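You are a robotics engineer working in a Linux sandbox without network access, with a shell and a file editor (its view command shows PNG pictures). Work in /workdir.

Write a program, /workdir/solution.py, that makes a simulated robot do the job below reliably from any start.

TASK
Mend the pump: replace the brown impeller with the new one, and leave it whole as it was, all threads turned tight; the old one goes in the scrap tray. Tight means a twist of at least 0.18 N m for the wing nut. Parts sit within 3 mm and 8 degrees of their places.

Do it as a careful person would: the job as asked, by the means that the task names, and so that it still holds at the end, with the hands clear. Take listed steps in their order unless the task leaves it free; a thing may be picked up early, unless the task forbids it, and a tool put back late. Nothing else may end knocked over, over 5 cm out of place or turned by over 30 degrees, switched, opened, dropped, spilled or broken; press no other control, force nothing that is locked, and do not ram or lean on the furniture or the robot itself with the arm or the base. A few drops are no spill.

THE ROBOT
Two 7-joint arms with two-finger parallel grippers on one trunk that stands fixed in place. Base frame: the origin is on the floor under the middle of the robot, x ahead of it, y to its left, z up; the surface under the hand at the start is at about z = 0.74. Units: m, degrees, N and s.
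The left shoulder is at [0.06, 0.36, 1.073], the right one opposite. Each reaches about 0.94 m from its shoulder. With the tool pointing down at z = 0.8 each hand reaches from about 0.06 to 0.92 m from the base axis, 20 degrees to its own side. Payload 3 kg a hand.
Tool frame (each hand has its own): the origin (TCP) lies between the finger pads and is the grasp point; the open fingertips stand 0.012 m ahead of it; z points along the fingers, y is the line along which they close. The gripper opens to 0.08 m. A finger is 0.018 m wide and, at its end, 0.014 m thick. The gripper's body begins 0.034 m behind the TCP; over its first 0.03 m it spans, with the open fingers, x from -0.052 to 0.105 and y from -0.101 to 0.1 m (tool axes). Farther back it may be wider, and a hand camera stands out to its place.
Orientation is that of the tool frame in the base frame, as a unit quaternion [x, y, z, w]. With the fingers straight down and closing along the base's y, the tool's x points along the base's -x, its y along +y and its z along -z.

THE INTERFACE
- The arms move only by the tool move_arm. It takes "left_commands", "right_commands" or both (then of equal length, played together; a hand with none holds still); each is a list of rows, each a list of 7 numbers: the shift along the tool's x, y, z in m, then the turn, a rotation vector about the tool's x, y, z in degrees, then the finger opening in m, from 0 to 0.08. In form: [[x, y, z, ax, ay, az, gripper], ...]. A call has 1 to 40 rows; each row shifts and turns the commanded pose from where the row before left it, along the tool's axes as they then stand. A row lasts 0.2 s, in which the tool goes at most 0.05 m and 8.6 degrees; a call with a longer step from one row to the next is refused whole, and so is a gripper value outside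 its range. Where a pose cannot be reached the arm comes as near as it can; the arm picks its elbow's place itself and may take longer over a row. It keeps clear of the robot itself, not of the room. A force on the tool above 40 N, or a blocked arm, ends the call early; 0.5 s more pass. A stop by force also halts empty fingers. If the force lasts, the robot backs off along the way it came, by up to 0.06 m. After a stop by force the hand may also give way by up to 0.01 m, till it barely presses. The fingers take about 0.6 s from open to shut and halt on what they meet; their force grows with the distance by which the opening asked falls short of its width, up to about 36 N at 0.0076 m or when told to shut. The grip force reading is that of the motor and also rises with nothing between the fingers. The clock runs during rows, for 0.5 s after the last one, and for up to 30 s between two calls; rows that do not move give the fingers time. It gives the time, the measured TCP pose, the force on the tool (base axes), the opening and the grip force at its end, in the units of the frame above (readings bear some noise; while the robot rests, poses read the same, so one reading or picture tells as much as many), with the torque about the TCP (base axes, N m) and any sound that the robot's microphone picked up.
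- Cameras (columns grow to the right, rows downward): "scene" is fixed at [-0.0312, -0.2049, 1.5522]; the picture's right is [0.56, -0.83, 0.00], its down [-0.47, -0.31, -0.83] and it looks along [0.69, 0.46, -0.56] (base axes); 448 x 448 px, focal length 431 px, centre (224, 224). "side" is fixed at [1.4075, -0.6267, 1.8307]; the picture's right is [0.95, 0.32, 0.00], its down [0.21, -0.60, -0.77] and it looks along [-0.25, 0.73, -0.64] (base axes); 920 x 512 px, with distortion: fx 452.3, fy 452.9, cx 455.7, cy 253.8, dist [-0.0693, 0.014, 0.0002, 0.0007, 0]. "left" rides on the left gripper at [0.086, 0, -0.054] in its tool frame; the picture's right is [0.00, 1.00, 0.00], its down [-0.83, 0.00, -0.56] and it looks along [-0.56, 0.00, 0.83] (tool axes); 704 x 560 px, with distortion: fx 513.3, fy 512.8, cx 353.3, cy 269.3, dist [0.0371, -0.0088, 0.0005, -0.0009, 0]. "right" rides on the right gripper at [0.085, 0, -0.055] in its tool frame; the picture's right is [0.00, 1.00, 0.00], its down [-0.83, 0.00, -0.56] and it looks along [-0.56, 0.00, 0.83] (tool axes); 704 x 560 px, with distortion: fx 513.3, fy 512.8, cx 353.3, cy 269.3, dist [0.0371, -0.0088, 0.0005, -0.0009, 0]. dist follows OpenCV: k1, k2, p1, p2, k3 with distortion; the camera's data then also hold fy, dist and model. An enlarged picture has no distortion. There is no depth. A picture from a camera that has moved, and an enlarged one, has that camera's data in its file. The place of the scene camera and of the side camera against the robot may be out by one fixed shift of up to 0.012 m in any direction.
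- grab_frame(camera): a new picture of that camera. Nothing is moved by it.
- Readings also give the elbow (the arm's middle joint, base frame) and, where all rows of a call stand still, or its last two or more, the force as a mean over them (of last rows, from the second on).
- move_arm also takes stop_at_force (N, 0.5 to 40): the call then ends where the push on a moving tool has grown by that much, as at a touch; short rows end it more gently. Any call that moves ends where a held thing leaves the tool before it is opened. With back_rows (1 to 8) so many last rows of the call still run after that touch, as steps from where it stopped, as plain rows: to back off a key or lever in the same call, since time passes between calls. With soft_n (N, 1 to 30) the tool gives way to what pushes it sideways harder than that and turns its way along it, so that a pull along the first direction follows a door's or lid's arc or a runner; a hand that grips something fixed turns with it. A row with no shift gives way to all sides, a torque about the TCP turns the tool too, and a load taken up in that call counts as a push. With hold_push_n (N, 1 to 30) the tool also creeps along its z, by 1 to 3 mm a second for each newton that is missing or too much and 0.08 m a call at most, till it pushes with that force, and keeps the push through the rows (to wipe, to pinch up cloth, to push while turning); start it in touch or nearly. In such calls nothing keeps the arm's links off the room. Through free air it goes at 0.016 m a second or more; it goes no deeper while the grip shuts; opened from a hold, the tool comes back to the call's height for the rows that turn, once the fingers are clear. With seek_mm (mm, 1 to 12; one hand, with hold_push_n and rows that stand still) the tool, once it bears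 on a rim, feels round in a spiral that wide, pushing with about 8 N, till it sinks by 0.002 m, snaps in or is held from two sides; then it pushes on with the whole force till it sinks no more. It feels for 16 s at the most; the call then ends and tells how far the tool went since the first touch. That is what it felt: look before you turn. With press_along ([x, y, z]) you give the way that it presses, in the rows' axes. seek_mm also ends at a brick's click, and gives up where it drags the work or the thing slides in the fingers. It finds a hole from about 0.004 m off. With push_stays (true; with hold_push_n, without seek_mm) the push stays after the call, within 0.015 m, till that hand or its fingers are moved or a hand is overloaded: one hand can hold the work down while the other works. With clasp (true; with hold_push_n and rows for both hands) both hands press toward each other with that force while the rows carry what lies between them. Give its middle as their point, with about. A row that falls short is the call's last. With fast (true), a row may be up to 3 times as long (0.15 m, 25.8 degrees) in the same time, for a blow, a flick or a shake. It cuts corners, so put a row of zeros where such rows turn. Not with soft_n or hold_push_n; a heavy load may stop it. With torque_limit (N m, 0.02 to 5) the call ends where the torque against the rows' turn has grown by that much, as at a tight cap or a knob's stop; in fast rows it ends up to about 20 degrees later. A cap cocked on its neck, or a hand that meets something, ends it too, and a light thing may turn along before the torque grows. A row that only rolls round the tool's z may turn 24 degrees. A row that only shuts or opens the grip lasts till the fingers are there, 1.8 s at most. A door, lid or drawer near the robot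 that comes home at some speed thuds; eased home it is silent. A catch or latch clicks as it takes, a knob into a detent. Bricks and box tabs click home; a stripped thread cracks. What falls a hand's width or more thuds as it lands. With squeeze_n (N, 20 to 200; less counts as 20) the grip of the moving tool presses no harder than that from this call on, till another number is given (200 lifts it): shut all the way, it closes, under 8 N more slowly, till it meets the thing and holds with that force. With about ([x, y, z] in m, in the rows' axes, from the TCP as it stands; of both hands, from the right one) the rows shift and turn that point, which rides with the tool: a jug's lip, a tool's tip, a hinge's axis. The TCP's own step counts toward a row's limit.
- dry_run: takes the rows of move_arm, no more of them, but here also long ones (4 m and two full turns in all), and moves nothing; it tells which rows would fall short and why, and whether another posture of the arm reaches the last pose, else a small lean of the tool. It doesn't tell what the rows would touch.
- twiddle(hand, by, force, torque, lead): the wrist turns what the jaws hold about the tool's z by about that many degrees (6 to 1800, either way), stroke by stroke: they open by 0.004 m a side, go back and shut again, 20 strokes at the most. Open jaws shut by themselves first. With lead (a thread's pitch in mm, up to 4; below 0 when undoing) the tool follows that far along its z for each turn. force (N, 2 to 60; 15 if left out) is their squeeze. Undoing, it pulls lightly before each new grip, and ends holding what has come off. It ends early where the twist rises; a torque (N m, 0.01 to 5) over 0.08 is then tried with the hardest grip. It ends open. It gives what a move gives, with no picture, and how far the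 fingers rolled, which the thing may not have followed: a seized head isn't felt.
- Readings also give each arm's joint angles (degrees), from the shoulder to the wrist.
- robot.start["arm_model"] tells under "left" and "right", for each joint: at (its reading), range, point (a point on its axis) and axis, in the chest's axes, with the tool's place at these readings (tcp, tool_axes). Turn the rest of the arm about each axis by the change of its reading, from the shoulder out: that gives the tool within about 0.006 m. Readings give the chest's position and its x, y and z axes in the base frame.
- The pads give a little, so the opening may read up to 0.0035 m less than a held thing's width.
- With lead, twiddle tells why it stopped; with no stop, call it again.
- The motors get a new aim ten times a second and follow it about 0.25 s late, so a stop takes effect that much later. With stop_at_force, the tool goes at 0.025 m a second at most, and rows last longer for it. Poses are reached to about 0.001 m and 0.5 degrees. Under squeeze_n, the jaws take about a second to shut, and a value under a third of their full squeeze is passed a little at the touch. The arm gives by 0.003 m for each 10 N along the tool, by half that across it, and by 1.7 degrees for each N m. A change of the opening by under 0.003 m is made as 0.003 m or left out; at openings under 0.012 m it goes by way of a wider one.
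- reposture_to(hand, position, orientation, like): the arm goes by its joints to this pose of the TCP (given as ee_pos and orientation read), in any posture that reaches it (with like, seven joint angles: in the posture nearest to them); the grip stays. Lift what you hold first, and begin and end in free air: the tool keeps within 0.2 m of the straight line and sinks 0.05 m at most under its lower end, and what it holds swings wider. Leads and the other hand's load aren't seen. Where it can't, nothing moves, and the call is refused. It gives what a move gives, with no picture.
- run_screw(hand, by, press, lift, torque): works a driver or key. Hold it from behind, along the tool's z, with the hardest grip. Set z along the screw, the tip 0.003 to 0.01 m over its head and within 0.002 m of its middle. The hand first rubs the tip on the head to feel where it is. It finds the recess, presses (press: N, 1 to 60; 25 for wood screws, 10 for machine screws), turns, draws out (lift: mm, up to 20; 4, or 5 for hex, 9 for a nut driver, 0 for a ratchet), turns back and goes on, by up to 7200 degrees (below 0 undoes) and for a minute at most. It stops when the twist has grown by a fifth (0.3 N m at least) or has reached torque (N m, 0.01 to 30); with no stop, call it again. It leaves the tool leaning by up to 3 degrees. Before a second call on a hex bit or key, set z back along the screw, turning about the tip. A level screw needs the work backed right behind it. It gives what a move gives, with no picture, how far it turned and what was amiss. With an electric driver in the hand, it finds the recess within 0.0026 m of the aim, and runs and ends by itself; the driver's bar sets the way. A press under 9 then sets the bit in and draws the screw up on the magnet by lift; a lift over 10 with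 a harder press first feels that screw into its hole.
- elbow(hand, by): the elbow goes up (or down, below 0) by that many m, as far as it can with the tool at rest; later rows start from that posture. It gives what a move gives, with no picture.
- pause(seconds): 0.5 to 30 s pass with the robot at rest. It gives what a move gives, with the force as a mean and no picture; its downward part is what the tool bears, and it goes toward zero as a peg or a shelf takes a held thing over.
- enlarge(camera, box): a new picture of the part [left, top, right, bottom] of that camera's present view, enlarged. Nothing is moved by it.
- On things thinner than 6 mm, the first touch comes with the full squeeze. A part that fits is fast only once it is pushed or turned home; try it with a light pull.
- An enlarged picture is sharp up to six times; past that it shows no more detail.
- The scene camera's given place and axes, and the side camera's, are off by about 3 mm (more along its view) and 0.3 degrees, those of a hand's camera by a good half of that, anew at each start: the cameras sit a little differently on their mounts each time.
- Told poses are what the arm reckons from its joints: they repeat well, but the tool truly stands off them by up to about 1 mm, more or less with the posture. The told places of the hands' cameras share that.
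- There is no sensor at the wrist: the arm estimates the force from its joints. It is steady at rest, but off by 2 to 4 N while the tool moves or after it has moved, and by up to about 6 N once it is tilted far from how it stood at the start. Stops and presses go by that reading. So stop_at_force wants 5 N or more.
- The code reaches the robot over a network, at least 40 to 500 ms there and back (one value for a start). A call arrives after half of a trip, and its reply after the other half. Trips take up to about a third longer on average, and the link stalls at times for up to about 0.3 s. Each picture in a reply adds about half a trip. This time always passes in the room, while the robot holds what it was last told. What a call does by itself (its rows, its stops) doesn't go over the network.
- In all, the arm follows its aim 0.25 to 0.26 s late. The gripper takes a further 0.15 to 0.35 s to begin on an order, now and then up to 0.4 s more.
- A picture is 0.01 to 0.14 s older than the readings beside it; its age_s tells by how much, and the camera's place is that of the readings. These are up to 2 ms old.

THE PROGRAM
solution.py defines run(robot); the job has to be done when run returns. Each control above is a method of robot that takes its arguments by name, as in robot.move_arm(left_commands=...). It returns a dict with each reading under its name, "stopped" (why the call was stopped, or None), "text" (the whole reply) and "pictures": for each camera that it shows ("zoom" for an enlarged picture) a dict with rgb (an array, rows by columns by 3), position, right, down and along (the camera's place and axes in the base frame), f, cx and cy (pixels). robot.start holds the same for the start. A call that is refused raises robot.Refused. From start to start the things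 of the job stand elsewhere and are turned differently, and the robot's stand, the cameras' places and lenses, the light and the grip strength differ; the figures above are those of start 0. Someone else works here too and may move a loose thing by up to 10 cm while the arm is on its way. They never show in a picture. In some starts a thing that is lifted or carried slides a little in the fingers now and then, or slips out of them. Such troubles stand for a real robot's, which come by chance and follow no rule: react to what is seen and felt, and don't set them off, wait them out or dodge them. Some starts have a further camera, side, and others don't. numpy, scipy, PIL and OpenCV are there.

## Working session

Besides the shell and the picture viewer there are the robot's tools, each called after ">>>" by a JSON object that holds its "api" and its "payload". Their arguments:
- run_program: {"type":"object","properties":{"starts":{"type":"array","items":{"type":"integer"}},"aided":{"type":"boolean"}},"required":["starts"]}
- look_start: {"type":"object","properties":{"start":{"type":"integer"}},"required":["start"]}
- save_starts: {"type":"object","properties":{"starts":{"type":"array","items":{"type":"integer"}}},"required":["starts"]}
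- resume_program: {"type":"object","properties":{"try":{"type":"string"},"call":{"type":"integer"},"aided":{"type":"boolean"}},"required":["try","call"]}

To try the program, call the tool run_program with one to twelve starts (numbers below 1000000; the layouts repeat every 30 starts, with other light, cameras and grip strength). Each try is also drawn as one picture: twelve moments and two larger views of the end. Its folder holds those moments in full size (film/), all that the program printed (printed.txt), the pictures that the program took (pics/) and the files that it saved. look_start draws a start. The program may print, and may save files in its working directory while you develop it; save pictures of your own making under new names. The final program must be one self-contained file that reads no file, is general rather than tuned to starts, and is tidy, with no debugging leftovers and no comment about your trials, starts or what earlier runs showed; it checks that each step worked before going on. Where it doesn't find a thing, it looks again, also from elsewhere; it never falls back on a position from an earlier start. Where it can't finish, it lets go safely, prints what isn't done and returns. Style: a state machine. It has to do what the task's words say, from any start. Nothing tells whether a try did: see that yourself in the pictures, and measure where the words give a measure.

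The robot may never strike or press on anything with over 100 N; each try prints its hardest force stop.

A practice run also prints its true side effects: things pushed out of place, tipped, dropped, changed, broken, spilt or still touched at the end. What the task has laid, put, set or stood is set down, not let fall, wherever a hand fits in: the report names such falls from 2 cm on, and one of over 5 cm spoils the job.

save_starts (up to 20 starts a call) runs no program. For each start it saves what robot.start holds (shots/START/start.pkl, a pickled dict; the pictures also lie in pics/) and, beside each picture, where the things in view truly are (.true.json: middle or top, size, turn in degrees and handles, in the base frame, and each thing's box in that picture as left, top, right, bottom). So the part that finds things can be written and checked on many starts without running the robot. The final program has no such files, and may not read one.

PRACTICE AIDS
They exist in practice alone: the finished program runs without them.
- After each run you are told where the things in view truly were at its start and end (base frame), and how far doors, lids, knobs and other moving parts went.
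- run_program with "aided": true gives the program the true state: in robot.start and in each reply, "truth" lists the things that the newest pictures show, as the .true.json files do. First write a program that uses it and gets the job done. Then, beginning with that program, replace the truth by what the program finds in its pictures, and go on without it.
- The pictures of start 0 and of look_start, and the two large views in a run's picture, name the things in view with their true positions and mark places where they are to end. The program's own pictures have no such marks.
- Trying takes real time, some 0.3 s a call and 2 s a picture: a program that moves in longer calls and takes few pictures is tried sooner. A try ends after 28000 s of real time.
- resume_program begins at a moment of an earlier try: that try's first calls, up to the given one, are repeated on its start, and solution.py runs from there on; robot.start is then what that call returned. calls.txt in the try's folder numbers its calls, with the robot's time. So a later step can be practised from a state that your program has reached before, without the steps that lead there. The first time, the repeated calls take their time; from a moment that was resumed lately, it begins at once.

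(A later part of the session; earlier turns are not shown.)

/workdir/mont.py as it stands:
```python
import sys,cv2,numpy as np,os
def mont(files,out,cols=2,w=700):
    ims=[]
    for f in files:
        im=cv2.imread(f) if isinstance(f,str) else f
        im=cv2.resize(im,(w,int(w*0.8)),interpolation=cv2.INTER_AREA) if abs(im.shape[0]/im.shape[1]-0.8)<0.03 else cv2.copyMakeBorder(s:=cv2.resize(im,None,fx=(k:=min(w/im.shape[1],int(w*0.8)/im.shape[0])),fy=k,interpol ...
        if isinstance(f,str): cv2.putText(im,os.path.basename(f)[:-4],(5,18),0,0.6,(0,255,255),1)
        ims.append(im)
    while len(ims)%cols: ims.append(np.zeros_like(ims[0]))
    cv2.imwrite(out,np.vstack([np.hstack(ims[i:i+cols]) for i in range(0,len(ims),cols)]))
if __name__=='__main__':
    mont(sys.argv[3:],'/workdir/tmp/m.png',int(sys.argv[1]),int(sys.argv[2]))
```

>>> {"api": "run_program", "payload": {"starts": [1,2,3,4,13,15], "aided": true}}

```text
start 1: the program ran to its end; ended at 80 s after 52 calls; force stops 0; side effects: none; picture: runs/010_start1/film.png
truly, at the start (base frame, m): drain pump motor middle [0.754, 0.202, 0.784], turned -103.0 degrees; impeller middle [0.734, -0.048, 0.762], turned 162.0 degrees; pump housing middle [0.754, 0.203, 0.832], turned -103.0 degrees; wing nut middle [0.803, 0.192, 0.817], turned -103.0 degrees; wing nut middle [0.732, 0.254, 0.817], turned -103.0 degrees; wing nut middle [0.712, 0.165, 0.817], turned -103.0 degrees; scrap tray top [0.736, -0.178, 0.754], turned -89.0 degrees; scrap tray middle [0.736, -0.178, 0.761], turned -89.0 degrees; green parts board middle [0.689, 0.111, 0.745], turned -89.0 degrees
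truly, at the end (base frame, m): drain pump motor middle [0.754, 0.202, 0.784], turned -103.0 degrees; impeller middle [0.735, -0.048, 0.762], turned 162.0 degrees; pump housing middle [0.754, 0.203, 0.832], turned -103.0 degrees; wing nut middle [0.803, 0.192, 0.817], turned -103.0 degrees; wing nut middle [0.732, 0.254, 0.817], turned -103.0 degrees; wing nut middle [0.712, 0.165, 0.817], turned -103.0 degrees; brown impeller middle [0.75, 0.203, 0.816], turned -103.0 degrees; scrap tray top [0.736, -0.178, 0.754], turned -89.0 degrees; scrap tray middle [0.736, -0.178, 0.761], turned -89.0 degrees; green parts board middle [0.689, 0.111, 0.745], turned -89.0 degrees; drain pump leaflet middle [0.964, 0.146, 0.873], turned -89.0 degrees
5.0 p [0.7344, -0.0474, 0.8905] yaw 85.3 F [-2.0, -0.3, -0.6] T [-0.02, -0.08, 0.0] w 0.015 g 29.2 j7 -52.6
       impeller [0.734, -0.048, 0.876] y162.0 t0 | brown impeller [0.75, 0.203, 0.816] y-103.0 t0
       impeller [0.734, -0.048, 0.763] y162.0 t0 | brown impeller [0.75, 0.203, 0.816] y-103.0 t0
       impeller [0.734, -0.048, 0.762] y162.0 t0 | brown impeller [0.75, 0.203, 0.816] y-103.0 t0
       impeller [0.734, -0.048, 0.762] y162.0 t0 | brown impeller [0.75, 0.203, 0.816] y-103.0 t0
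grip t 50.0 p [0.7336, -0.0482, 0.776] yaw 85.2 F [-1.0, -0.9, -1.3] T [0.1, -0.12, 0.04] w 0.015 g 29.0 j7 -52.1
lift t 51.4 p [0.7342, -0.0482, 0.8897] yaw 85.2 F [-0.6, 0.3, -2.5] T [0.09, -0.02, -0.14] w 0.015 g 29.2 j7 -52.9
       impeller [0.734, -0.048, 0.876] y162.0 t0 | brown impeller [0.75, 0.203, 0.816] y-103.0 t0
carry t 53.3 p [0.6344, -0.0481, 0.8901] yaw 85.2 F [-1.5, -0.6, -0.2] T [0.15, -0.13, 0.02] w 0.015 g 29.0 j7 -47.8
       impeller [0.634, -0.048, 0.877] y162.0 t0 | brown impeller [0.75, 0.203, 0.816] y-103.0 t0
carry t 55.3 p [0.734, -0.0485, 0.89] yaw 85.2 F [-0.9, -0.6, -1.2] T [0.05, 0.01, -0.01] w 0.015 g 28.3 j7 -53.0
       impeller [0.734, -0.048, 0.877] y162.0 t0 | brown impeller [0.75, 0.203, 0.816] y-103.0 t0
       impeller [0.734, -0.048, 0.763] y162.0 t0 | brown impeller [0.75, 0.203, 0.816] y-103.0 t0
       impeller [0.734, -0.048, 0.762] y162.0 t0 | brown impeller [0.75, 0.203, 0.816] y-103.0 t0
       impeller [0.734, -0.048, 0.762] y162.0 t0 | brown impeller [0.75, 0.203, 0.816] y-103.0 t0
grip t 69.6 p [0.7338, -0.0481, 0.777] yaw 85.9 F [-1.4, -0.4, 1.4] T [0.18, -0.08, 0.04] w 0.015 g 29.8 j7 -52.7
lift t 70.8 p [0.734, -0.0487, 0.8904] yaw 85.8 F [-0.7, 0.0, -0.5] T [0.01, -0.05, -0.08] w 0.015 g 29.2 j7 -53.6
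       impeller [0.734, -0.049, 0.876] y162.0 t0 | brown impeller [0.75, 0.203, 0.816] y-103.0 t0
carry t 72.8 p [0.634, -0.0485, 0.8899] yaw 85.9 F [-1.2, -2.0, -0.2] T [0.31, -0.04, -0.03] w 0.015 g 28.4 j7 -48.5
       impeller [0.634, -0.049, 0.876] y162.0 t0 | brown impeller [0.75, 0.203, 0.816] y-103.0 t0
carry t 74.0 p [0.7339, -0.0475, 0.89] yaw 85.9 F [-2.3, -0.7, 0.2] T [0.14, -0.23, -0.11] w 0.015 g 29.3 j7 -53.6
       impeller [0.734, -0.048, 0.876] y162.0 t0 | brown impeller [0.75, 0.203, 0.816] y-103.0 t0
       impeller [0.735, -0.048, 0.763] y162.0 t0 | brown impeller [0.75, 0.203, 0.816] y-103.0 t0
       impeller [0.735, -0.048, 0.762] y162.0 t0 | brown impeller [0.75, 0.203, 0.816] y-103.0 t0

start 2: the program ran to its end; ended at 81 s after 51 calls; force stops 0; side effects: none; picture: runs/010_start2/film.png
truly, at the start (base frame, m): drain pump motor middle [0.803, 0.129, 0.784], turned -87.0 degrees; impeller middle [0.633, 0.01, 0.762], turned 178.0 degrees; pump housing middle [0.802, 0.129, 0.832], turned -87.0 degrees; wing nut middle [0.853, 0.132, 0.817], turned -87.0 degrees; wing nut middle [0.768, 0.173, 0.817], turned -87.0 degrees; wing nut middle [0.772, 0.082, 0.817], turned -87.0 degrees; scrap tray top [0.779, -0.144, 0.754], turned -90.0 degrees; scrap tray middle [0.779, -0.144, 0.761], turned -90.0 degrees; green parts board middle [0.739, 0.146, 0.745], turned -90.0 degrees
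truly, at the end (base frame, m): drain pump motor middle [0.803, 0.129, 0.784], turned -87.0 degrees; impeller middle [0.632, 0.01, 0.762], turned 167.0 degrees; pump housing middle [0.802, 0.129, 0.832], turned -87.0 degrees; wing nut middle [0.853, 0.132, 0.817], turned -87.0 degrees; wing nut middle [0.772, 0.082, 0.817], turned -87.0 degrees; scrap tray top [0.779, -0.144, 0.754], turned -90.0 degrees; green parts board middle [0.739, 0.146, 0.745], turned -90.0 degrees; scrap tray middle [0.779, -0.144, 0.761], turned -90.0 degrees; drain pump leaflet middle [1.017, 0.222, 0.873], turned -89.0 degrees
1.0]]
imp {'name': 'impeller', 'centre': [0.633, 0.01, 0.762], 'size': [0.042, 0.042, 0.025], 'yaw': 178.0, 'tilt': 0, 'foot_top_z': [0.75, 0.775]}
imp {'name': 'impeller', 'centre': [0.633, 0.01, 0.762], 'size': [0.042, 0.042, 0.025], 'yaw': 178.0, 'tilt': 0, 'foot_top_z': [0.75, 0.775]}
       impeller [0.633, 0.01, 0.762] y178.0 t0
grip t 30.3 p [0.6337, 0.0103, 0.7767] yaw 34.8 F [0.6, -0.9, -0.6] T [0.05, 0.01, -0.08] w 0.0148 g 37.9 j7 66.0
lift t 31.6 p [0.6336, 0.0107, 0.8897] yaw 34.8 F [0.8, -0.8, -1.3] T [0.01, -0.05, 0.14] w 0.0148 g 37.8 j7 66.6
       impeller [0.633, 0.01, 0.876] y178.0 t0
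carry t 32.9 p [0.5336, 0.0107, 0.8899] yaw 34.8 F [1.6, -0.5, -0.7] T [0.1, 0.27, 0.04] w 0.0148 g 37.5 j7 72.0
       impeller [0.533, 0.01, 0.876] y178.0 t0
carry t 35.0 p [0.6329, 0.0099, 0.8905] yaw 34.8 F [1.1, 0.8, -0.2] T [-0.03, 0.03, -0.06] w 0.0144 g 37.9 j7 66.6
       impeller [0.632, 0.009, 0.875] y167.0 t0
       impeller [0.632, 0.01, 0.763] y167.0 t0
       impeller [0.632, 0.01, 0.762] y167.0 t0
       impeller [0.632, 0.01, 0.762] y167.0 t0
grip t 50.3 p [0.6315, 0.0102, 0.7767] yaw 34.8 F [0.9, -1.6, -0.1] T [0.32, -0.01, 0.04] w 0.0148 g 37.8 j7 66.5
lift t 51.6 p [0.6314, 0.0102, 0.8896] yaw 34.8 F [0.8, -0.6, -0.6] T [-0.05, 0.04, -0.21] w 0.0148 g 37.6 j7 66.4
       impeller [0.632, 0.01, 0.875] y167.0 t0
carry t 52.9 p [0.5314, 0.01, 0.889] yaw 34.8 F [1.5, -1.6, -1.1] T [0.24, 0.0, -0.02] w 0.0148 g 38.6 j7 72.0
       impeller [0.532, 0.01, 0.875] y167.0 t0
carry t 54.2 p [0.6317, 0.01, 0.89] yaw 34.8 F [1.1, 0.1, -1.0] T [-0.03, 0.13, -0.08] w 0.0148 g 37.9 j7 66.3
       impeller [0.632, 0.01, 0.876] y167.0 t0
       impeller [0.632, 0.01, 0.763] y167.0 t0
       impeller [0.632, 0.01, 0.762] y167.0 t0
       impeller [0.632, 0.01, 0.762] y167.0 t0
grip t 69.6 p [0.6318, 0.0101, 0.7762] yaw 34.8 F [2.0, -0.3, -0.7] T [-0.02, -0.06, 0.13] w 0.0148 g 37.8 j7 66.2
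lift t 70.9 p [0.6318, 0.0103, 0.89] yaw 34.8 F [1.4, -0.6, -0.9] T [-0.06, 0.09, -0.14] w 0.0148 g 38.1 j7 66.2
       impeller [0.632, 0.01, 0.876] y167.0 t0
carry t 72.2 p [0.5316, 0.0097, 0.8899] yaw 35.0 F [1.2, -1.3, 0.4] T [0.07, 0.2, -0.2] w 0.0148 g 37.8 j7 72.4
       impeller [0.532, 0.01, 0.876] y167.0 t0
carry t 73.6 p [0.6324, 0.0099, 0.8897] yaw 34.9 F [0.6, -0.6, -1.3] T [-0.11, -0.1, -0.16] w 0.0148 g 38.0 j7 66.5
       impeller [0.633, 0.01, 0.876] y167.0 t0
       impeller [0.632, 0.01, 0.763] y167.0 t0
       impeller [0.632, 0.01, 0.762] y167.0 t0

start 3: the program ran to its end; ended at 101 s after 52 calls; force stops 0; side effects: none; picture: runs/010_start3/film.png
truly, at the start (base frame, m): drain pump motor middle [0.659, 0.015, 0.784], turned -128.0 degrees; impeller middle [0.681, -0.143, 0.762], turned -125.0 degrees; pump housing middle [0.659, 0.015, 0.832], turned -128.0 degrees; wing nut middle [0.698, -0.016, 0.817], turned -128.0 degrees; wing nut middle [0.662, 0.071, 0.817], turned -128.0 degrees; wing nut middle [0.605, -0.001, 0.817], turned -128.0 degrees; scrap tray top [0.724, -0.272, 0.754], turned -90.0 degrees; scrap tray middle [0.724, -0.272, 0.761], turned -90.0 degrees; green parts board middle [0.681, 0.018, 0.745], turned -90.0 degrees
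truly, at the end (base frame, m): drain pump motor middle [0.659, 0.015, 0.784], turned -128.0 degrees; impeller middle [0.677, -0.143, 0.762], turned -125.0 degrees; pump housing middle [0.659, 0.015, 0.832], turned -128.0 degrees; wing nut middle [0.698, -0.016, 0.817], turned -128.0 degrees; wing nut middle [0.662, 0.071, 0.817], turned -128.0 degrees; wing nut middle [0.605, -0.001, 0.817], turned -128.0 degrees; scrap tray top [0.724, -0.272, 0.754], turned -90.0 degrees; scrap tray middle [0.724, -0.272, 0.761], turned -90.0 degrees; green parts board middle [0.681, 0.018, 0.745], turned -90.0 degrees; drain pump leaflet middle [0.959, 0.06, 0.873], turned -91.0 degrees
125.0, 'tilt': 0, 'foot_top_z': [0.75, 0.775]}
imp {'name': 'impeller', 'centre': [0.681, -0.143, 0.762], 'size': [0.042, 0.042, 0.025], 'yaw': -125.0, 'tilt': 0, 'foot_top_z': [0.75, 0.775]}
       impeller [0.681, -0.143, 0.762] y-125.0 t0
grip t 40.3 p [0.6801, -0.1433, 0.7764] yaw -262.0 F [0.6, -0.6, 1.7] T [-0.1, 0.2, 0.01] w 0.0148 g 34.3 j7 -65.6
lift t 41.9 p [0.6799, -0.1426, 0.8906] yaw -262.1 F [-1.6, -0.3, 1.7] T [-0.06, -0.05, -0.15] w 0.0148 g 34.2 j7 -68.4
       impeller [0.679, -0.142, 0.876] y-125.0 t0
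carry t 43.5 p [0.5806, -0.1429, 0.8908] yaw -262.1 F [0.5, -0.2, 0.4] T [0.04, 0.05, -0.13] w 0.0148 g 34.2 j7 -65.9
       impeller [0.58, -0.143, 0.877] y-125.0 t0
carry t 45.7 p [0.681, -0.1423, 0.8913] yaw -262.1 F [-2.3, -2.0, 2.0] T [0.12, -0.12, -0.06] w 0.0148 g 34.3 j7 -68.3
       impeller [0.68, -0.142, 0.877] y-125.0 t0
       impeller [0.681, -0.142, 0.763] y-125.0 t0
       impeller [0.68, -0.143, 0.762] y-125.0 t0
       impeller [0.68, -0.143, 0.762] y-125.0 t0
grip t 64.3 p [0.6791, -0.1438, 0.776] yaw -262.5 F [-0.5, -1.4, 2.0] T [-0.01, -0.08, 0.0] w 0.0148 g 34.1 j7 -65.0
lift t 66.0 p [0.6793, -0.1436, 0.8902] yaw -262.6 F [0.1, -0.1, 0.2] T [-0.1, 0.01, -0.18] w 0.0148 g 33.9 j7 -67.9
       impeller [0.679, -0.143, 0.877] y-125.0 t0
carry t 67.7 p [0.5788, -0.144, 0.8897] yaw -262.6 F [-0.7, -0.9, 1.3] T [0.36, -0.04, -0.11] w 0.0148 g 33.8 j7 -65.5
       impeller [0.578, -0.143, 0.876] y-125.0 t0
carry t 69.2 p [0.6791, -0.1427, 0.8893] yaw -262.5 F [0.0, -0.9, 2.1] T [-0.03, 0.09, -0.09] w 0.0148 g 34.4 j7 -67.9
       impeller [0.678, -0.142, 0.876] y-125.0 t0
       impeller [0.679, -0.142, 0.763] y-125.0 t0
       impeller [0.678, -0.143, 0.762] y-125.0 t0
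       impeller [0.678, -0.143, 0.762] y-125.0 t0
grip t 86.3 p [0.6772, -0.143, 0.7763] yaw -262.9 F [-0.5, -1.1, 2.8] T [0.11, -0.11, 0.04] w 0.0148 g 34.2 j7 -64.5
lift t 87.8 p [0.6766, -0.1433, 0.8895] yaw -263.0 F [0.8, -1.2, 0.2] T [0.14, 0.16, 0.0] w 0.0148 g 34.1 j7 -67.4
       impeller [0.676, -0.143, 0.875] y-125.0 t0
carry t 90.1 p [0.5778, -0.1425, 0.89] yaw -263.0 F [-1.0, -0.6, 1.2] T [0.11, 0.0, -0.17] w 0.0148 g 34.0 j7 -65.0
       impeller [0.577, -0.143, 0.876] y-125.0 t0
carry t 92.3 p [0.6769, -0.1433, 0.8909] yaw -263.0 F [-2.2, -2.0, -0.6] T [0.31, -0.2, -0.06] w 0.0148 g 34.2 j7 -67.5
       impeller [0.677, -0.144, 0.877] y-125.0 t0
       impeller [0.677, -0.143, 0.762] y-125.0 t0
       impeller [0.677, -0.143, 0.762] y-125.0 t0

start 4: the program ran to its end; ended at 20 s after 19 calls; force stops 0; side effects: none; picture: runs/010_start4/film.png
truly, at the start (base frame, m): drain pump motor middle [0.528, 0.314, 0.784], turned -69.0 degrees; impeller middle [0.429, 0.065, 0.757], turned 49.0 degrees; pump housing middle [0.528, 0.314, 0.832], turned -69.0 degrees; wing nut middle [0.575, 0.332, 0.817], turned -69.0 degrees; wing nut middle [0.481, 0.346, 0.817], turned -69.0 degrees; wing nut middle [0.514, 0.26, 0.817], turned -69.0 degrees; scrap tray top [0.563, -0.032, 0.754], turned 1.0 degrees; scrap tray middle [0.563, -0.032, 0.761], turned 1.0 degrees; green parts board middle [0.588, 0.221, 0.745], turned -88.0 degrees
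truly, at the end (base frame, m): drain pump motor middle [0.528, 0.314, 0.784], turned -69.0 degrees; impeller middle [0.429, 0.065, 0.757], turned 49.0 degrees; pump housing middle [0.528, 0.314, 0.832], turned -69.0 degrees; wing nut middle [0.575, 0.332, 0.817], turned -69.0 degrees; wing nut middle [0.481, 0.346, 0.817], turned -69.0 degrees; wing nut middle [0.514, 0.26, 0.817], turned -69.0 degrees; scrap tray top [0.563, -0.032, 0.754], turned 1.0 degrees; scrap tray middle [0.563, -0.032, 0.761], turned 1.0 degrees; green parts board middle [0.588, 0.221, 0.745], turned -88.0 degrees
8 8
time: 2.4
left_ee_pos: [0.5502, 0.3602, 1.1196]
left_orientation: [-0.001, 0.992, -0.001, -0.13]
left_contact_force: [-3.2, -0.2, 1.3]
left_wrist_torque: [-0.13, -0.35, -0.13]
left_width: 0.0799
left_grasp_force: 0.0
left_joint angles: [-6.9, -2.5, 6.7, 111.9, 0.3, 85.5, -0.2]
left_elbow: [0.1291, 0.3591, 1.3918]
right_ee_pos: [0.5495, -0.1189, 1.1204]
right_orientation: [-0.002, 0.991, 0.001, -0.131]
right_contact_force: [-0.5, -0.6, -1.0]
right_wrist_torque: [0.04, 0.03, -0.15]
right_width: 0.0799
right_grasp_force: 0.1
right_joint angles: [21.6, 6.5, 2.5, 100.9, 5.9, 86.4, 22.8]
right_elbow: [0.168, -0.3129, 1.378]
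left joints allow a turn about the tool's z of: [200.0, -110.0]
right joints allow a turn about the tool's z of: [90.0, -230.0]
chest position: [0.0002, -0.0, 1.0732]
chest axes: [[1.0, -0.0001, 0.0], [0.0001, 1.0, -0.0001], [0.0, 0.0001, 1.0]]
imp {'name': 'impeller', 'centre': [0.429, 0.065, 0.757], 'size': [0.042, 0.042, 0.025], 'yaw': 49.0, 'tilt': 21, 'foot_top_z': [0.735, 0.779]}
imp {'name': 'impeller', 'centre': [0.429, 0.065, 0.757], 'size': [0.042, 0.042, 0.025], 'yaw': 49.0, 'tilt': 21, 'foot_top_z': [0.735, 0.779]}

start 13: the program ran to its end; ended at 76 s after 51 calls; force stops 0; side effects: none; picture: runs/010_start13/film.png
truly, at the start (base frame, m): drain pump motor middle [0.793, 0.078, 0.784], turned -68.0 degrees; impeller middle [0.752, 0.318, 0.762], turned -20.0 degrees; pump housing middle [0.793, 0.077, 0.832], turned -68.0 degrees; wing nut middle [0.84, 0.096, 0.817], turned -68.0 degrees; wing nut middle [0.746, 0.108, 0.817], turned -68.0 degrees; wing nut middle [0.78, 0.023, 0.817], turned -68.0 degrees; scrap tray top [0.779, -0.091, 0.754], turned -91.0 degrees; green parts board middle [0.743, 0.2, 0.745], turned -91.0 degrees; scrap tray middle [0.779, -0.091, 0.761], turned -91.0 degrees
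truly, at the end (base frame, m): drain pump motor middle [0.793, 0.078, 0.784], turned -68.0 degrees; impeller middle [0.753, 0.318, 0.762], turned -20.0 degrees; pump housing middle [0.793, 0.077, 0.832], turned -68.0 degrees; wing nut middle [0.84, 0.096, 0.817], turned -68.0 degrees; wing nut middle [0.746, 0.108, 0.817], turned -68.0 degrees; wing nut middle [0.78, 0.023, 0.817], turned -68.0 degrees; scrap tray top [0.779, -0.091, 0.754], turned -91.0 degrees; green parts board middle [0.743, 0.2, 0.745], turned -91.0 degrees; drain pump leaflet middle [1.018, 0.186, 0.873], turned -89.0 degrees; scrap tray middle [0.779, -0.091, 0.761], turned -91.0 degrees
>> head pan, tilt: [0.5, 42.8]
lift t 27.3 p [0.7511, 0.3194, 0.8893] yaw -80.2 F [0.6, -0.7, -1.1] T [-0.03, -0.22, 0.03] w 0.015 g 35.3 j7 -70.0
    >> head pan, tilt: [0.5, 42.8]
       impeller [0.752, 0.318, 0.875] y-20.0 t0
carry t 28.7 p [0.6516, 0.3191, 0.8907] yaw -80.2 F [0.6, -0.2, -0.4] T [0.2, -0.14, -0.25] w 0.015 g 36.1 j7 -69.5
    >> head pan, tilt: [0.5, 42.8]
       impeller [0.652, 0.318, 0.877] y-20.0 t0
carry t 29.9 p [0.7517, 0.3187, 0.8907] yaw -80.2 F [-0.2, -0.7, 0.0] T [0.08, -0.36, 0.02] w 0.015 g 36.0 j7 -69.9
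    >> head pan, tilt: [0.5, 42.8]
       impeller [0.752, 0.317, 0.877] y-20.0 t0
       impeller [0.752, 0.317, 0.763] y-20.0 t0
       impeller [0.752, 0.318, 0.762] y-20.0 t0
       impeller [0.752, 0.318, 0.762] y-20.0 t0
grip t 44.5 p [0.7522, 0.3183, 0.7768] yaw -80.2 F [0.1, -1.5, -0.2] T [0.38, -0.17, -0.08] w 0.015 g 36.1 j7 -68.8
    >> head pan, tilt: [0.5, 42.8]
lift t 45.8 p [0.7513, 0.3193, 0.8901] yaw -80.2 F [-0.9, -0.3, 0.2] T [0.04, -0.31, -0.03] w 0.015 g 36.4 j7 -70.2
    >> head pan, tilt: [0.5, 42.8]
       impeller [0.752, 0.318, 0.876] y-20.0 t0
carry t 47.8 p [0.6531, 0.3188, 0.8901] yaw -80.2 F [0.2, -0.3, 0.0] T [-0.04, -0.14, 0.0] w 0.015 g 36.3 j7 -69.9
    >> head pan, tilt: [0.5, 42.8]
       impeller [0.653, 0.318, 0.876] y-20.0 t0
carry t 49.8 p [0.7526, 0.319, 0.8903] yaw -80.2 F [0.8, 1.3, -0.3] T [-0.24, -0.11, 0.02] w 0.015 g 36.5 j7 -70.2
    >> head pan, tilt: [0.5, 42.8]
       impeller [0.753, 0.318, 0.876] y-20.0 t0
       impeller [0.752, 0.318, 0.763] y-20.0 t0
       impeller [0.753, 0.318, 0.762] y-20.0 t0
       impeller [0.753, 0.318, 0.762] y-20.0 t0
grip t 64.3 p [0.7523, 0.3178, 0.7766] yaw -80.8 F [0.8, 0.3, 0.4] T [-0.01, -0.16, 0.0] w 0.015 g 35.8 j7 -68.9
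    >> head pan, tilt: [0.5, 42.8]
lift t 65.5 p [0.7525, 0.318, 0.8894] yaw -80.8 F [0.6, -0.2, -1.3] T [0.08, 0.0, -0.05] w 0.015 g 36.1 j7 -70.3
    >> head pan, tilt: [0.5, 42.8]
       impeller [0.752, 0.318, 0.875] y-20.0 t0
carry t 67.5 p [0.6529, 0.318, 0.8904] yaw -80.8 F [0.0, 0.3, -0.7] T [-0.12, -0.18, -0.08] w 0.015 g 35.4 j7 -69.8
    >> head pan, tilt: [0.5, 42.8]
       impeller [0.653, 0.318, 0.876] y-20.0 t0
carry t 69.5 p [0.7531, 0.3183, 0.8904] yaw -80.8 F [-0.3, 0.2, 0.2] T [0.04, -0.08, -0.08] w 0.015 g 35.6 j7 -70.3
    >> head pan, tilt: [0.5, 42.8]
       impeller [0.753, 0.318, 0.876] y-20.0 t0
       impeller [0.753, 0.318, 0.763] y-20.0 t0
       impeller [0.753, 0.318, 0.762] y-20.0 t0

start 15: the program ran to its end; ended at 28 s after 19 calls; force stops 0; side effects: none; picture: runs/010_start15/film.png
truly, at the start (base frame, m): drain pump motor middle [0.751, -0.089, 0.784], turned -94.0 degrees; impeller middle [0.533, -0.093, 0.759], turned 0.0 degrees; pump housing middle [0.75, -0.089, 0.832], turned -94.0 degrees; wing nut middle [0.8, -0.093, 0.817], turned -94.0 degrees; wing nut middle [0.721, -0.041, 0.817], turned -94.0 degrees; wing nut middle [0.715, -0.133, 0.817], turned -94.0 degrees; scrap tray top [0.735, -0.254, 0.754], turned -90.0 degrees; green parts board middle [0.697, 0.037, 0.745], turned -90.0 degrees; scrap tray middle [0.735, -0.254, 0.761], turned -90.0 degrees; drain pump leaflet middle [0.972, 0.022, 0.873], turned -89.0 degrees
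truly, at the end (base frame, m): drain pump motor middle [0.751, -0.089, 0.784], turned -94.0 degrees; impeller middle [0.533, -0.093, 0.759], turned 0.0 degrees; pump housing middle [0.75, -0.089, 0.832], turned -94.0 degrees; wing nut middle [0.8, -0.093, 0.817], turned -94.0 degrees; wing nut middle [0.721, -0.041, 0.817], turned -94.0 degrees; wing nut middle [0.715, -0.133, 0.817], turned -94.0 degrees; scrap tray top [0.735, -0.254, 0.754], turned -90.0 degrees; green parts board middle [0.697, 0.037, 0.745], turned -90.0 degrees; scrap tray middle [0.735, -0.254, 0.761], turned -90.0 degrees; drain pump leaflet middle [0.972, 0.022, 0.873], turned -89.0 degrees
8 8
time: 3.2
left_ee_pos: [0.55, 0.3599, 1.12]
left_orientation: [0.001, 0.992, 0.001, -0.13]
left_contact_force: [-0.5, 1.4, 0.0]
left_wrist_torque: [-0.12, -0.21, 0.13]
left_width: 0.08
left_grasp_force: 0.1
left_joint angles: [2.0, -2.5, -1.9, 111.9, -0.2, 85.5, 0.0]
left_elbow: [0.1289, 0.36, 1.3918]
right_ee_pos: [0.55, -0.1206, 1.1197]
right_orientation: [0.0, 0.991, 0.002, -0.13]
right_contact_force: [-1.4, 0.6, 0.1]
right_wrist_torque: [-0.13, -0.54, 0.03]
right_width: 0.08
right_grasp_force: 0.1
right_joint angles: [9.0, 6.6, 15.6, 101.2, 4.6, 86.0, 23.8]
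right_elbow: [0.1702, -0.3202, 1.378]
left joints allow a turn about the tool's z of: [200.0, -110.0]
right joints allow a turn about the tool's z of: [90.0, -230.0]
chest position: [-0.0002, -0.0001, 1.0731]
chest axes: [[1.0, 0.0, 0.0], [0.0, 1.0, 0.0], [0.0, 0.0, 1.0]]
imp {'name': 'impeller', 'centre': [0.533, -0.093, 0.759], 'size': [0.042, 0.042, 0.025], 'yaw': 0.0, 'tilt': 19, 'foot_top_z': [0.74, 0.777]}
imp {'name': 'impeller', 'centre': [0.533, -0.093, 0.759], 'size': [0.042, 0.042, 0.025], 'yaw': 0.0, 'tilt': 19, 'foot_top_z': [0.74, 0.777]}
```

```bash
cd /workdir; for d in $(ls -d runs/* | tail -6); do echo == $d; ls -l --time-style=full-iso $d/solution.py $d/printed.txt | cut -c25-; tail -n +21 $d/printed.txt | cut -c1-170; done
```

```text
== runs/010_start1
 4315 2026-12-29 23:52:49.233357870 +0000 runs/010_start1/printed.txt
 6297 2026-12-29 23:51:09.618038242 +0000 runs/010_start1/solution.py
chest position: [-0.0002, -0.0002, 1.0731]
chest axes: [[1.0, 0.0, 0.0001], [0.0, 1.0, 0.0001], [-0.0001, -0.0001, 1.0]]
imp {'name': 'impeller', 'centre': [0.734, -0.048, 0.762], 'size': [0.042, 0.042, 0.025], 'yaw': 162.0, 'tilt': 0, 'foot_top_z': [0.75, 0.775]}
imp {'name': 'impeller', 'centre': [0.734, -0.048, 0.762], 'size': [0.042, 0.042, 0.025], 'yaw': 162.0, 'tilt': 0, 'foot_top_z': [0.75, 0.775]}
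       impeller [0.734, -0.048, 0.762] y162.0 t0 | brown impeller [0.75, 0.203, 0.816] y-103.0 t0
grip t 31.3 p [0.7343, -0.0473, 0.7774] yaw 85.3 F [0.0, -0.4, 0.5] T [-0.02, -0.09, 0.13] w 0.015 g 29.3 j7 -51.5
lift t 32.5 p [0.7347, -0.0483, 0.8909] yaw 85.3 F [-1.2, -1.3, -2.2] T [0.08, -0.06, -0.05] w 0.015 g 28.9 j7 -52.6
       impeller [0.734, -0.049, 0.876] y162.0 t0 | brown impeller [0.75, 0.203, 0.816] y-103.0 t0
carry t 33.9 p [0.6342, -0.0478, 0.8909] yaw 85.3 F [-1.4, -1.0, -1.4] T [0.19, -0.13, -0.05] w 0.015 g 29.0 j7 -47.3
       impeller [0.634, -0.049, 0.876] y162.0 t0 | brown impeller [0.75, 0.203, 0.816] y-103.0 t0
carry t 35.0 p [0.7344, -0.0474, 0.8905] yaw 85.3 F [-2.0, -0.3, -0.6] T [-0.02, -0.08, 0.0] w 0.015 g 29.2 j7 -52.6
       impeller [0.734, -0.048, 0.876] y162.0 t0 | brown impeller [0.75, 0.203, 0.816] y-103.0 t0
       impeller [0.734, -0.048, 0.763] y162.0 t0 | brown impeller [0.75, 0.203, 0.816] y-103.0 t0
       impeller [0.734, -0.048, 0.762] y162.0 t0 | brown impeller [0.75, 0.203, 0.816] y-103.0 t0
       impeller [0.734, -0.048, 0.762] y162.0 t0 | brown impeller [0.75, 0.203, 0.816] y-103.0 t0
grip t 50.0 p [0.7336, -0.0482, 0.776] yaw 85.2 F [-1.0, -0.9, -1.3] T [0.1, -0.12, 0.04] w 0.015 g 29.0 j7 -52.1
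lift t 51.4 p [0.7342, -0.0482, 0.8897] yaw 85.2 F [-0.6, 0.3, -2.5] T [0.09, -0.02, -0.14] w 0.015 g 29.2 j7 -52.9
       impeller [0.734, -0.048, 0.876] y162.0 t0 | brown impeller [0.75, 0.203, 0.816] y-103.0 t0
carry t 53.3 p [0.6344, -0.0481, 0.8901] yaw 85.2 F [-1.5, -0.6, -0.2] T [0.15, -0.13, 0.02] w 0.015 g 29.0 j7 -47.8
       impeller [0.634, -0.048, 0.877] y162.0 t0 | brown impeller [0.75, 0.203, 0.816] y-103.0 t0
carry t 55.3 p [0.734, -0.0485, 0.89] yaw 85.2 F [-0.9, -0.6, -1.2] T [0.05, 0.01, -0.01] w 0.015 g 28.3 j7 -53.0
       impeller [0.734, -0.048, 0.877] y162.0 t0 | brown impeller [0.75, 0.203, 0.816] y-103.0 t0
       impeller [0.734, -0.048, 0.763] y162.0 t0 | brown impeller [0.75, 0.203, 0.816] y-103.0 t0
       impeller [0.734, -0.048, 0.762] y162.0 t0 | brown impeller [0.75, 0.203, 0.816] y-103.0 t0
       impeller [0.734, -0.048, 0.762] y162.0 t0 | brown impeller [0.75, 0.203, 0.816] y-103.0 t0
grip t 69.6 p [0.7338, -0.0481, 0.777] yaw 85.9 F [-1.4, -0.4, 1.4] T [0.18, -0.08, 0.04] w 0.015 g 29.8 j7 -52.7
lift t 70.8 p [0.734, -0.0487, 0.8904] yaw 85.8 F [-0.7, 0.0, -0.5] T [0.01, -0.05, -0.08] w 0.015 g 29.2 j7 -53.6
       impeller [0.734, -0.049, 0.876] y162.0 t0 | brown impeller [0.75, 0.203, 0.816] y-103.0 t0
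carry t 72.8 p [0.634, -0.0485, 0.8899] yaw 85.9 F [-1.2, -2.0, -0.2] T [0.31, -0.04, -0.03] w 0.015 g 28.4 j7 -48.5
       impeller [0.634, -0.049, 0.876] y162.0 t0 | brown impeller [0.75, 0.203, 0.816] y-103.0 t0
carry t 74.0 p [0.7339, -0.0475, 0.89] yaw 85.9 F [-2.3, -0.7, 0.2] T [0.14, -0.23, -0.11] w 0.015 g 29.3 j7 -53.6
       impeller [0.734, -0.048, 0.876] y162.0 t0 | brown impeller [0.75, 0.203, 0.816] y-103.0 t0
       impeller [0.735, -0.048, 0.763] y162.0 t0 | brown impeller [0.75, 0.203, 0.816] y-103.0 t0
       impeller [0.735, -0.048, 0.762] y162.0 t0 | brown impeller [0.75, 0.203, 0.816] y-103.0 t0
== runs/010_start13
 3850 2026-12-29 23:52:21.136826253 +0000 runs/010_start13/printed.txt
 6297 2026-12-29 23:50:52.505991983 +0000 runs/010_start13/solution.py
chest position: [0.0001, -0.0002, 1.0729]
chest axes: [[1.0, 0.0, -0.0001], [0.0, 1.0, 0.0001], [0.0001, -0.0001, 1.0]]
head pan, tilt: [0.5, 42.8]
imp {'name': 'impeller', 'centre': [0.752, 0.318, 0.762], 'size': [0.042, 0.042, 0.025], 'yaw': -20.0, 'tilt': 0, 'foot_top_z': [0.75, 0.775]}
imp {'name': 'impeller', 'centre': [0.752, 0.318, 0.762], 'size': [0.042, 0.042, 0.025], 'yaw': -20.0, 'tilt': 0, 'foot_top_z': [0.75, 0.775]}
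       impeller [0.752, 0.318, 0.762] y-20.0 t0
grip t 26.1 p [0.7521, 0.3192, 0.7766] yaw -80.2 F [0.3, -0.3, -0.1] T [-0.03, -0.09, -0.22] w 0.015 g 36.2 j7 -68.5
    >> head pan, tilt: [0.5, 42.8]
lift t 27.3 p [0.7511, 0.3194, 0.8893] yaw -80.2 F [0.6, -0.7, -1.1] T [-0.03, -0.22, 0.03] w 0.015 g 35.3 j7 -70.0
    >> head pan, tilt: [0.5, 42.8]
       impeller [0.752, 0.318, 0.875] y-20.0 t0
carry t 28.7 p [0.6516, 0.3191, 0.8907] yaw -80.2 F [0.6, -0.2, -0.4] T [0.2, -0.14, -0.25] w 0.015 g 36.1 j7 -69.5
    >> head pan, tilt: [0.5, 42.8]
       impeller [0.652, 0.318, 0.877] y-20.0 t0
carry t 29.9 p [0.7517, 0.3187, 0.8907] yaw -80.2 F [-0.2, -0.7, 0.0] T [0.08, -0.36, 0.02] w 0.015 g 36.0 j7 -69.9
    >> head pan, tilt: [0.5, 42.8]
       impeller [0.752, 0.317, 0.877] y-20.0 t0
       impeller [0.752, 0.317, 0.763] y-20.0 t0
       impeller [0.752, 0.318, 0.762] y-20.0 t0
       impeller [0.752, 0.318, 0.762] y-20.0 t0
grip t 44.5 p [0.7522, 0.3183, 0.7768] yaw -80.2 F [0.1, -1.5, -0.2] T [0.38, -0.17, -0.08] w 0.015 g 36.1 j7 -68.8
    >> head pan, tilt: [0.5, 42.8]
lift t 45.8 p [0.7513, 0.3193, 0.8901] yaw -80.2 F [-0.9, -0.3, 0.2] T [0.04, -0.31, -0.03] w 0.015 g 36.4 j7 -70.2
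    >> head pan, tilt: [0.5, 42.8]
       impeller [0.752, 0.318, 0.876] y-20.0 t0
carry t 47.8 p [0.6531, 0.3188, 0.8901] yaw -80.2 F [0.2, -0.3, 0.0] T [-0.04, -0.14, 0.0] w 0.015 g 36.3 j7 -69.9
    >> head pan, tilt: [0.5, 42.8]
       impeller [0.653, 0.318, 0.876] y-20.0 t0
carry t 49.8 p [0.7526, 0.319, 0.8903] yaw -80.2 F [0.8, 1.3, -0.3] T [-0.24, -0.11, 0.02] w 0.015 g 36.5 j7 -70.2
    >> head pan, tilt: [0.5, 42.8]
       impeller [0.753, 0.318, 0.876] y-20.0 t0
       impeller [0.752, 0.318, 0.763] y-20.0 t0
       impeller [0.753, 0.318, 0.762] y-20.0 t0
       impeller [0.753, 0.318, 0.762] y-20.0 t0
grip t 64.3 p [0.7523, 0.3178, 0.7766] yaw -80.8 F [0.8, 0.3, 0.4] T [-0.01, -0.16, 0.0] w 0.015 g 35.8 j7 -68.9
    >> head pan, tilt: [0.5, 42.8]
lift t 65.5 p [0.7525, 0.318, 0.8894] yaw -80.8 F [0.6, -0.2, -1.3] T [0.08, 0.0, -0.05] w 0.015 g 36.1 j7 -70.3
    >> head pan, tilt: [0.5, 42.8]
       impeller [0.752, 0.318, 0.875] y-20.0 t0
carry t 67.5 p [0.6529, 0.318, 0.8904] yaw -80.8 F [0.0, 0.3, -0.7] T [-0.12, -0.18, -0.08] w 0.015 g 35.4 j7 -69.8
    >> head pan, tilt: [0.5, 42.8]
       impeller [0.653, 0.318, 0.876] y-20.0 t0
carry t 69.5 p [0.7531, 0.3183, 0.8904] yaw -80.8 F [-0.3, 0.2, 0.2] T [0.04, -0.08, -0.08] w 0.015 g 35.6 j7 -70.3
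    >> head pan, tilt: [0.5, 42.8]
       impeller [0.753, 0.318, 0.876] y-20.0 t0
       impeller [0.753, 0.318, 0.763] y-20.0 t0
       impeller [0.753, 0.318, 0.762] y-20.0 t0
== runs/010_start15
 1131 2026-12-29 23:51:31.152969442 +0000 runs/010_start15/printed.txt
 6297 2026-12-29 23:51:08.264689765 +0000 runs/010_start15/solution.py
chest position: [-0.0002, -0.0001, 1.0731]
chest axes: [[1.0, 0.0, 0.0], [0.0, 1.0, 0.0], [0.0, 0.0, 1.0]]
imp {'name': 'impeller', 'centre': [0.533, -0.093, 0.759], 'size': [0.042, 0.042, 0.025], 'yaw': 0.0, 'tilt': 19, 'foot_top_z': [0.74, 0.777]}
imp {'name': 'impeller', 'centre': [0.533, -0.093, 0.759], 'size': [0.042, 0.042, 0.025], 'yaw': 0.0, 'tilt': 19, 'foot_top_z': [0.74, 0.777]}
== runs/010_start2
 3355 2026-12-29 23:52:23.198683179 +0000 runs/010_start2/printed.txt
 6297 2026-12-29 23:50:50.820957922 +0000 runs/010_start2/solution.py
chest position: [-0.0001, -0.0001, 1.0729]
chest axes: [[1.0, 0.0, 0.0001], [0.0, 1.0, 0.0002], [-0.0001, -0.0002, 1.0]]
imp {'name': 'impeller', 'centre': [0.633, 0.01, 0.762], 'size': [0.042, 0.042, 0.025], 'yaw': 178.0, 'tilt': 0, 'foot_top_z': [0.75, 0.775]}
imp {'name': 'impeller', 'centre': [0.633, 0.01, 0.762], 'size': [0.042, 0.042, 0.025], 'yaw': 178.0, 'tilt': 0, 'foot_top_z': [0.75, 0.775]}
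       impeller [0.633, 0.01, 0.762] y178.0 t0
grip t 30.3 p [0.6337, 0.0103, 0.7767] yaw 34.8 F [0.6, -0.9, -0.6] T [0.05, 0.01, -0.08] w 0.0148 g 37.9 j7 66.0
lift t 31.6 p [0.6336, 0.0107, 0.8897] yaw 34.8 F [0.8, -0.8, -1.3] T [0.01, -0.05, 0.14] w 0.0148 g 37.8 j7 66.6
       impeller [0.633, 0.01, 0.876] y178.0 t0
carry t 32.9 p [0.5336, 0.0107, 0.8899] yaw 34.8 F [1.6, -0.5, -0.7] T [0.1, 0.27, 0.04] w 0.0148 g 37.5 j7 72.0
       impeller [0.533, 0.01, 0.876] y178.0 t0
carry t 35.0 p [0.6329, 0.0099, 0.8905] yaw 34.8 F [1.1, 0.8, -0.2] T [-0.03, 0.03, -0.06] w 0.0144 g 37.9 j7 66.6
       impeller [0.632, 0.009, 0.875] y167.0 t0
       impeller [0.632, 0.01, 0.763] y167.0 t0
       impeller [0.632, 0.01, 0.762] y167.0 t0
       impeller [0.632, 0.01, 0.762] y167.0 t0
grip t 50.3 p [0.6315, 0.0102, 0.7767] yaw 34.8 F [0.9, -1.6, -0.1] T [0.32, -0.01, 0.04] w 0.0148 g 37.8 j7 66.5
lift t 51.6 p [0.6314, 0.0102, 0.8896] yaw 34.8 F [0.8, -0.6, -0.6] T [-0.05, 0.04, -0.21] w 0.0148 g 37.6 j7 66.4
       impeller [0.632, 0.01, 0.875] y167.0 t0
carry t 52.9 p [0.5314, 0.01, 0.889] yaw 34.8 F [1.5, -1.6, -1.1] T [0.24, 0.0, -0.02] w 0.0148 g 38.6 j7 72.0
       impeller [0.532, 0.01, 0.875] y167.0 t0
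carry t 54.2 p [0.6317, 0.01, 0.89] yaw 34.8 F [1.1, 0.1, -1.0] T [-0.03, 0.13, -0.08] w 0.0148 g 37.9 j7 66.3
       impeller [0.632, 0.01, 0.876] y167.0 t0
       impeller [0.632, 0.01, 0.763] y167.0 t0
       impeller [0.632, 0.01, 0.762] y167.0 t0
       impeller [0.632, 0.01, 0.762] y167.0 t0
grip t 69.6 p [0.6318, 0.0101, 0.7762] yaw 34.8 F [2.0, -0.3, -0.7] T [-0.02, -0.06, 0.13] w 0.0148 g 37.8 j7 66.2
lift t 70.9 p [0.6318, 0.0103, 0.89] yaw 34.8 F [1.4, -0.6, -0.9] T [-0.06, 0.09, -0.14] w 0.0148 g 38.1 j7 66.2
       impeller [0.632, 0.01, 0.876] y167.0 t0
carry t 72.2 p [0.5316, 0.0097, 0.8899] yaw 35.0 F [1.2, -1.3, 0.4] T [0.07, 0.2, -0.2] w 0.0148 g 37.8 j7 72.4
       impeller [0.532, 0.01, 0.876] y167.0 t0
carry t 73.6 p [0.6324, 0.0099, 0.8897] yaw 34.9 F [0.6, -0.6, -1.3] T [-0.11, -0.1, -0.16] w 0.0148 g 38.0 j7 66.5
       impeller [0.633, 0.01, 0.876] y167.0 t0
       impeller [0.632, 0.01, 0.763] y167.0 t0
       impeller [0.632, 0.01, 0.762] y167.0 t0
== runs/010_start3
 3472 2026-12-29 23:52:40.830865370 +0000 runs/010_start3/printed.txt
 6297 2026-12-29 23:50:51.754350323 +0000 runs/010_start3/solution.py
chest position: [-0.0002, -0.0004, 1.0728]
chest axes: [[1.0, 0.0001, 0.0001], [-0.0001, 1.0, 0.0003], [-0.0001, -0.0003, 1.0]]
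imp {'name': 'impeller', 'centre': [0.681, -0.143, 0.762], 'size': [0.042, 0.042, 0.025], 'yaw': -125.0, 'tilt': 0, 'foot_top_z': [0.75, 0.775]}
imp {'name': 'impeller', 'centre': [0.681, -0.143, 0.762], 'size': [0.042, 0.042, 0.025], 'yaw': -125.0, 'tilt': 0, 'foot_top_z': [0.75, 0.775]}
       impeller [0.681, -0.143, 0.762] y-125.0 t0
grip t 40.3 p [0.6801, -0.1433, 0.7764] yaw -262.0 F [0.6, -0.6, 1.7] T [-0.1, 0.2, 0.01] w 0.0148 g 34.3 j7 -65.6
lift t 41.9 p [0.6799, -0.1426, 0.8906] yaw -262.1 F [-1.6, -0.3, 1.7] T [-0.06, -0.05, -0.15] w 0.0148 g 34.2 j7 -68.4
       impeller [0.679, -0.142, 0.876] y-125.0 t0
carry t 43.5 p [0.5806, -0.1429, 0.8908] yaw -262.1 F [0.5, -0.2, 0.4] T [0.04, 0.05, -0.13] w 0.0148 g 34.2 j7 -65.9
       impeller [0.58, -0.143, 0.877] y-125.0 t0
carry t 45.7 p [0.681, -0.1423, 0.8913] yaw -262.1 F [-2.3, -2.0, 2.0] T [0.12, -0.12, -0.06] w 0.0148 g 34.3 j7 -68.3
       impeller [0.68, -0.142, 0.877] y-125.0 t0
       impeller [0.681, -0.142, 0.763] y-125.0 t0
       impeller [0.68, -0.143, 0.762] y-125.0 t0
       impeller [0.68, -0.143, 0.762] y-125.0 t0
grip t 64.3 p [0.6791, -0.1438, 0.776] yaw -262.5 F [-0.5, -1.4, 2.0] T [-0.01, -0.08, 0.0] w 0.0148 g 34.1 j7 -65.0
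lift t 66.0 p [0.6793, -0.1436, 0.8902] yaw -262.6 F [0.1, -0.1, 0.2] T [-0.1, 0.01, -0.18] w 0.0148 g 33.9 j7 -67.9
       impeller [0.679, -0.143, 0.877] y-125.0 t0
carry t 67.7 p [0.5788, -0.144, 0.8897] yaw -262.6 F [-0.7, -0.9, 1.3] T [0.36, -0.04, -0.11] w 0.0148 g 33.8 j7 -65.5
       impeller [0.578, -0.143, 0.876] y-125.0 t0
carry t 69.2 p [0.6791, -0.1427, 0.8893] yaw -262.5 F [0.0, -0.9, 2.1] T [-0.03, 0.09, -0.09] w 0.0148 g 34.4 j7 -67.9
       impeller [0.678, -0.142, 0.876] y-125.0 t0
       impeller [0.679, -0.142, 0.763] y-125.0 t0
       impeller [0.678, -0.143, 0.762] y-125.0 t0
       impeller [0.678, -0.143, 0.762] y-125.0 t0
grip t 86.3 p [0.6772, -0.143, 0.7763] yaw -262.9 F [-0.5, -1.1, 2.8] T [0.11, -0.11, 0.04] w 0.0148 g 34.2 j7 -64.5
lift t 87.8 p [0.6766, -0.1433, 0.8895] yaw -263.0 F [0.8, -1.2, 0.2] T [0.14, 0.16, 0.0] w 0.0148 g 34.1 j7 -67.4
       impeller [0.676, -0.143, 0.875] y-125.0 t0
carry t 90.1 p [0.5778, -0.1425, 0.89] yaw -263.0 F [-1.0, -0.6, 1.2] T [0.11, 0.0, -0.17] w 0.0148 g 34.0 j7 -65.0
       impeller [0.577, -0.143, 0.876] y-125.0 t0
carry t 92.3 p [0.6769, -0.1433, 0.8909] yaw -263.0 F [-2.2, -2.0, -0.6] T [0.31, -0.2, -0.06] w 0.0148 g 34.2 j7 -67.5
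       impeller [0.677, -0.144, 0.877] y-125.0 t0
       impeller [0.677, -0.143, 0.762] y-125.0 t0
       impeller [0.677, -0.143, 0.762] y-125.0 t0
== runs/010_start4
 1163 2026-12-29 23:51:11.114882693 +0000 runs/010_start4/printed.txt
 6297 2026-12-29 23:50:52.186520107 +0000 runs/010_start4/solution.py
chest position: [0.0002, -0.0, 1.0732]
chest axes: [[1.0, -0.0001, 0.0], [0.0001, 1.0, -0.0001], [0.0, 0.0001, 1.0]]
imp {'name': 'impeller', 'centre': [0.429, 0.065, 0.757], 'size': [0.042, 0.042, 0.025], 'yaw': 49.0, 'tilt': 21, 'foot_top_z': [0.735, 0.779]}
imp {'name': 'impeller', 'centre': [0.429, 0.065, 0.757], 'size': [0.042, 0.042, 0.025], 'yaw': 49.0, 'tilt': 21, 'foot_top_z': [0.735, 0.779]}
```

```bash
cd /workdir/runs; python3 ../mont.py 4 490 $(for s in 1 2 3 4 13 15; do echo 010_start$s/survey_left.png 010_start$s/survey_right.png; done); cp ../tmp/m.png ../tmp/m2.png;  python3 ../mont.py 4 490 $(for s in 1 2 3 4 13 15; do echo 010_start$s/pump0.png ; done) 010_start4/imp_near.png 010_start15/imp_near.png 010_start1/fingerL.png 010_start1/fingerR.png 010_start3/fingerL.png 010_start2/held.png
```

```text
(no output)
```

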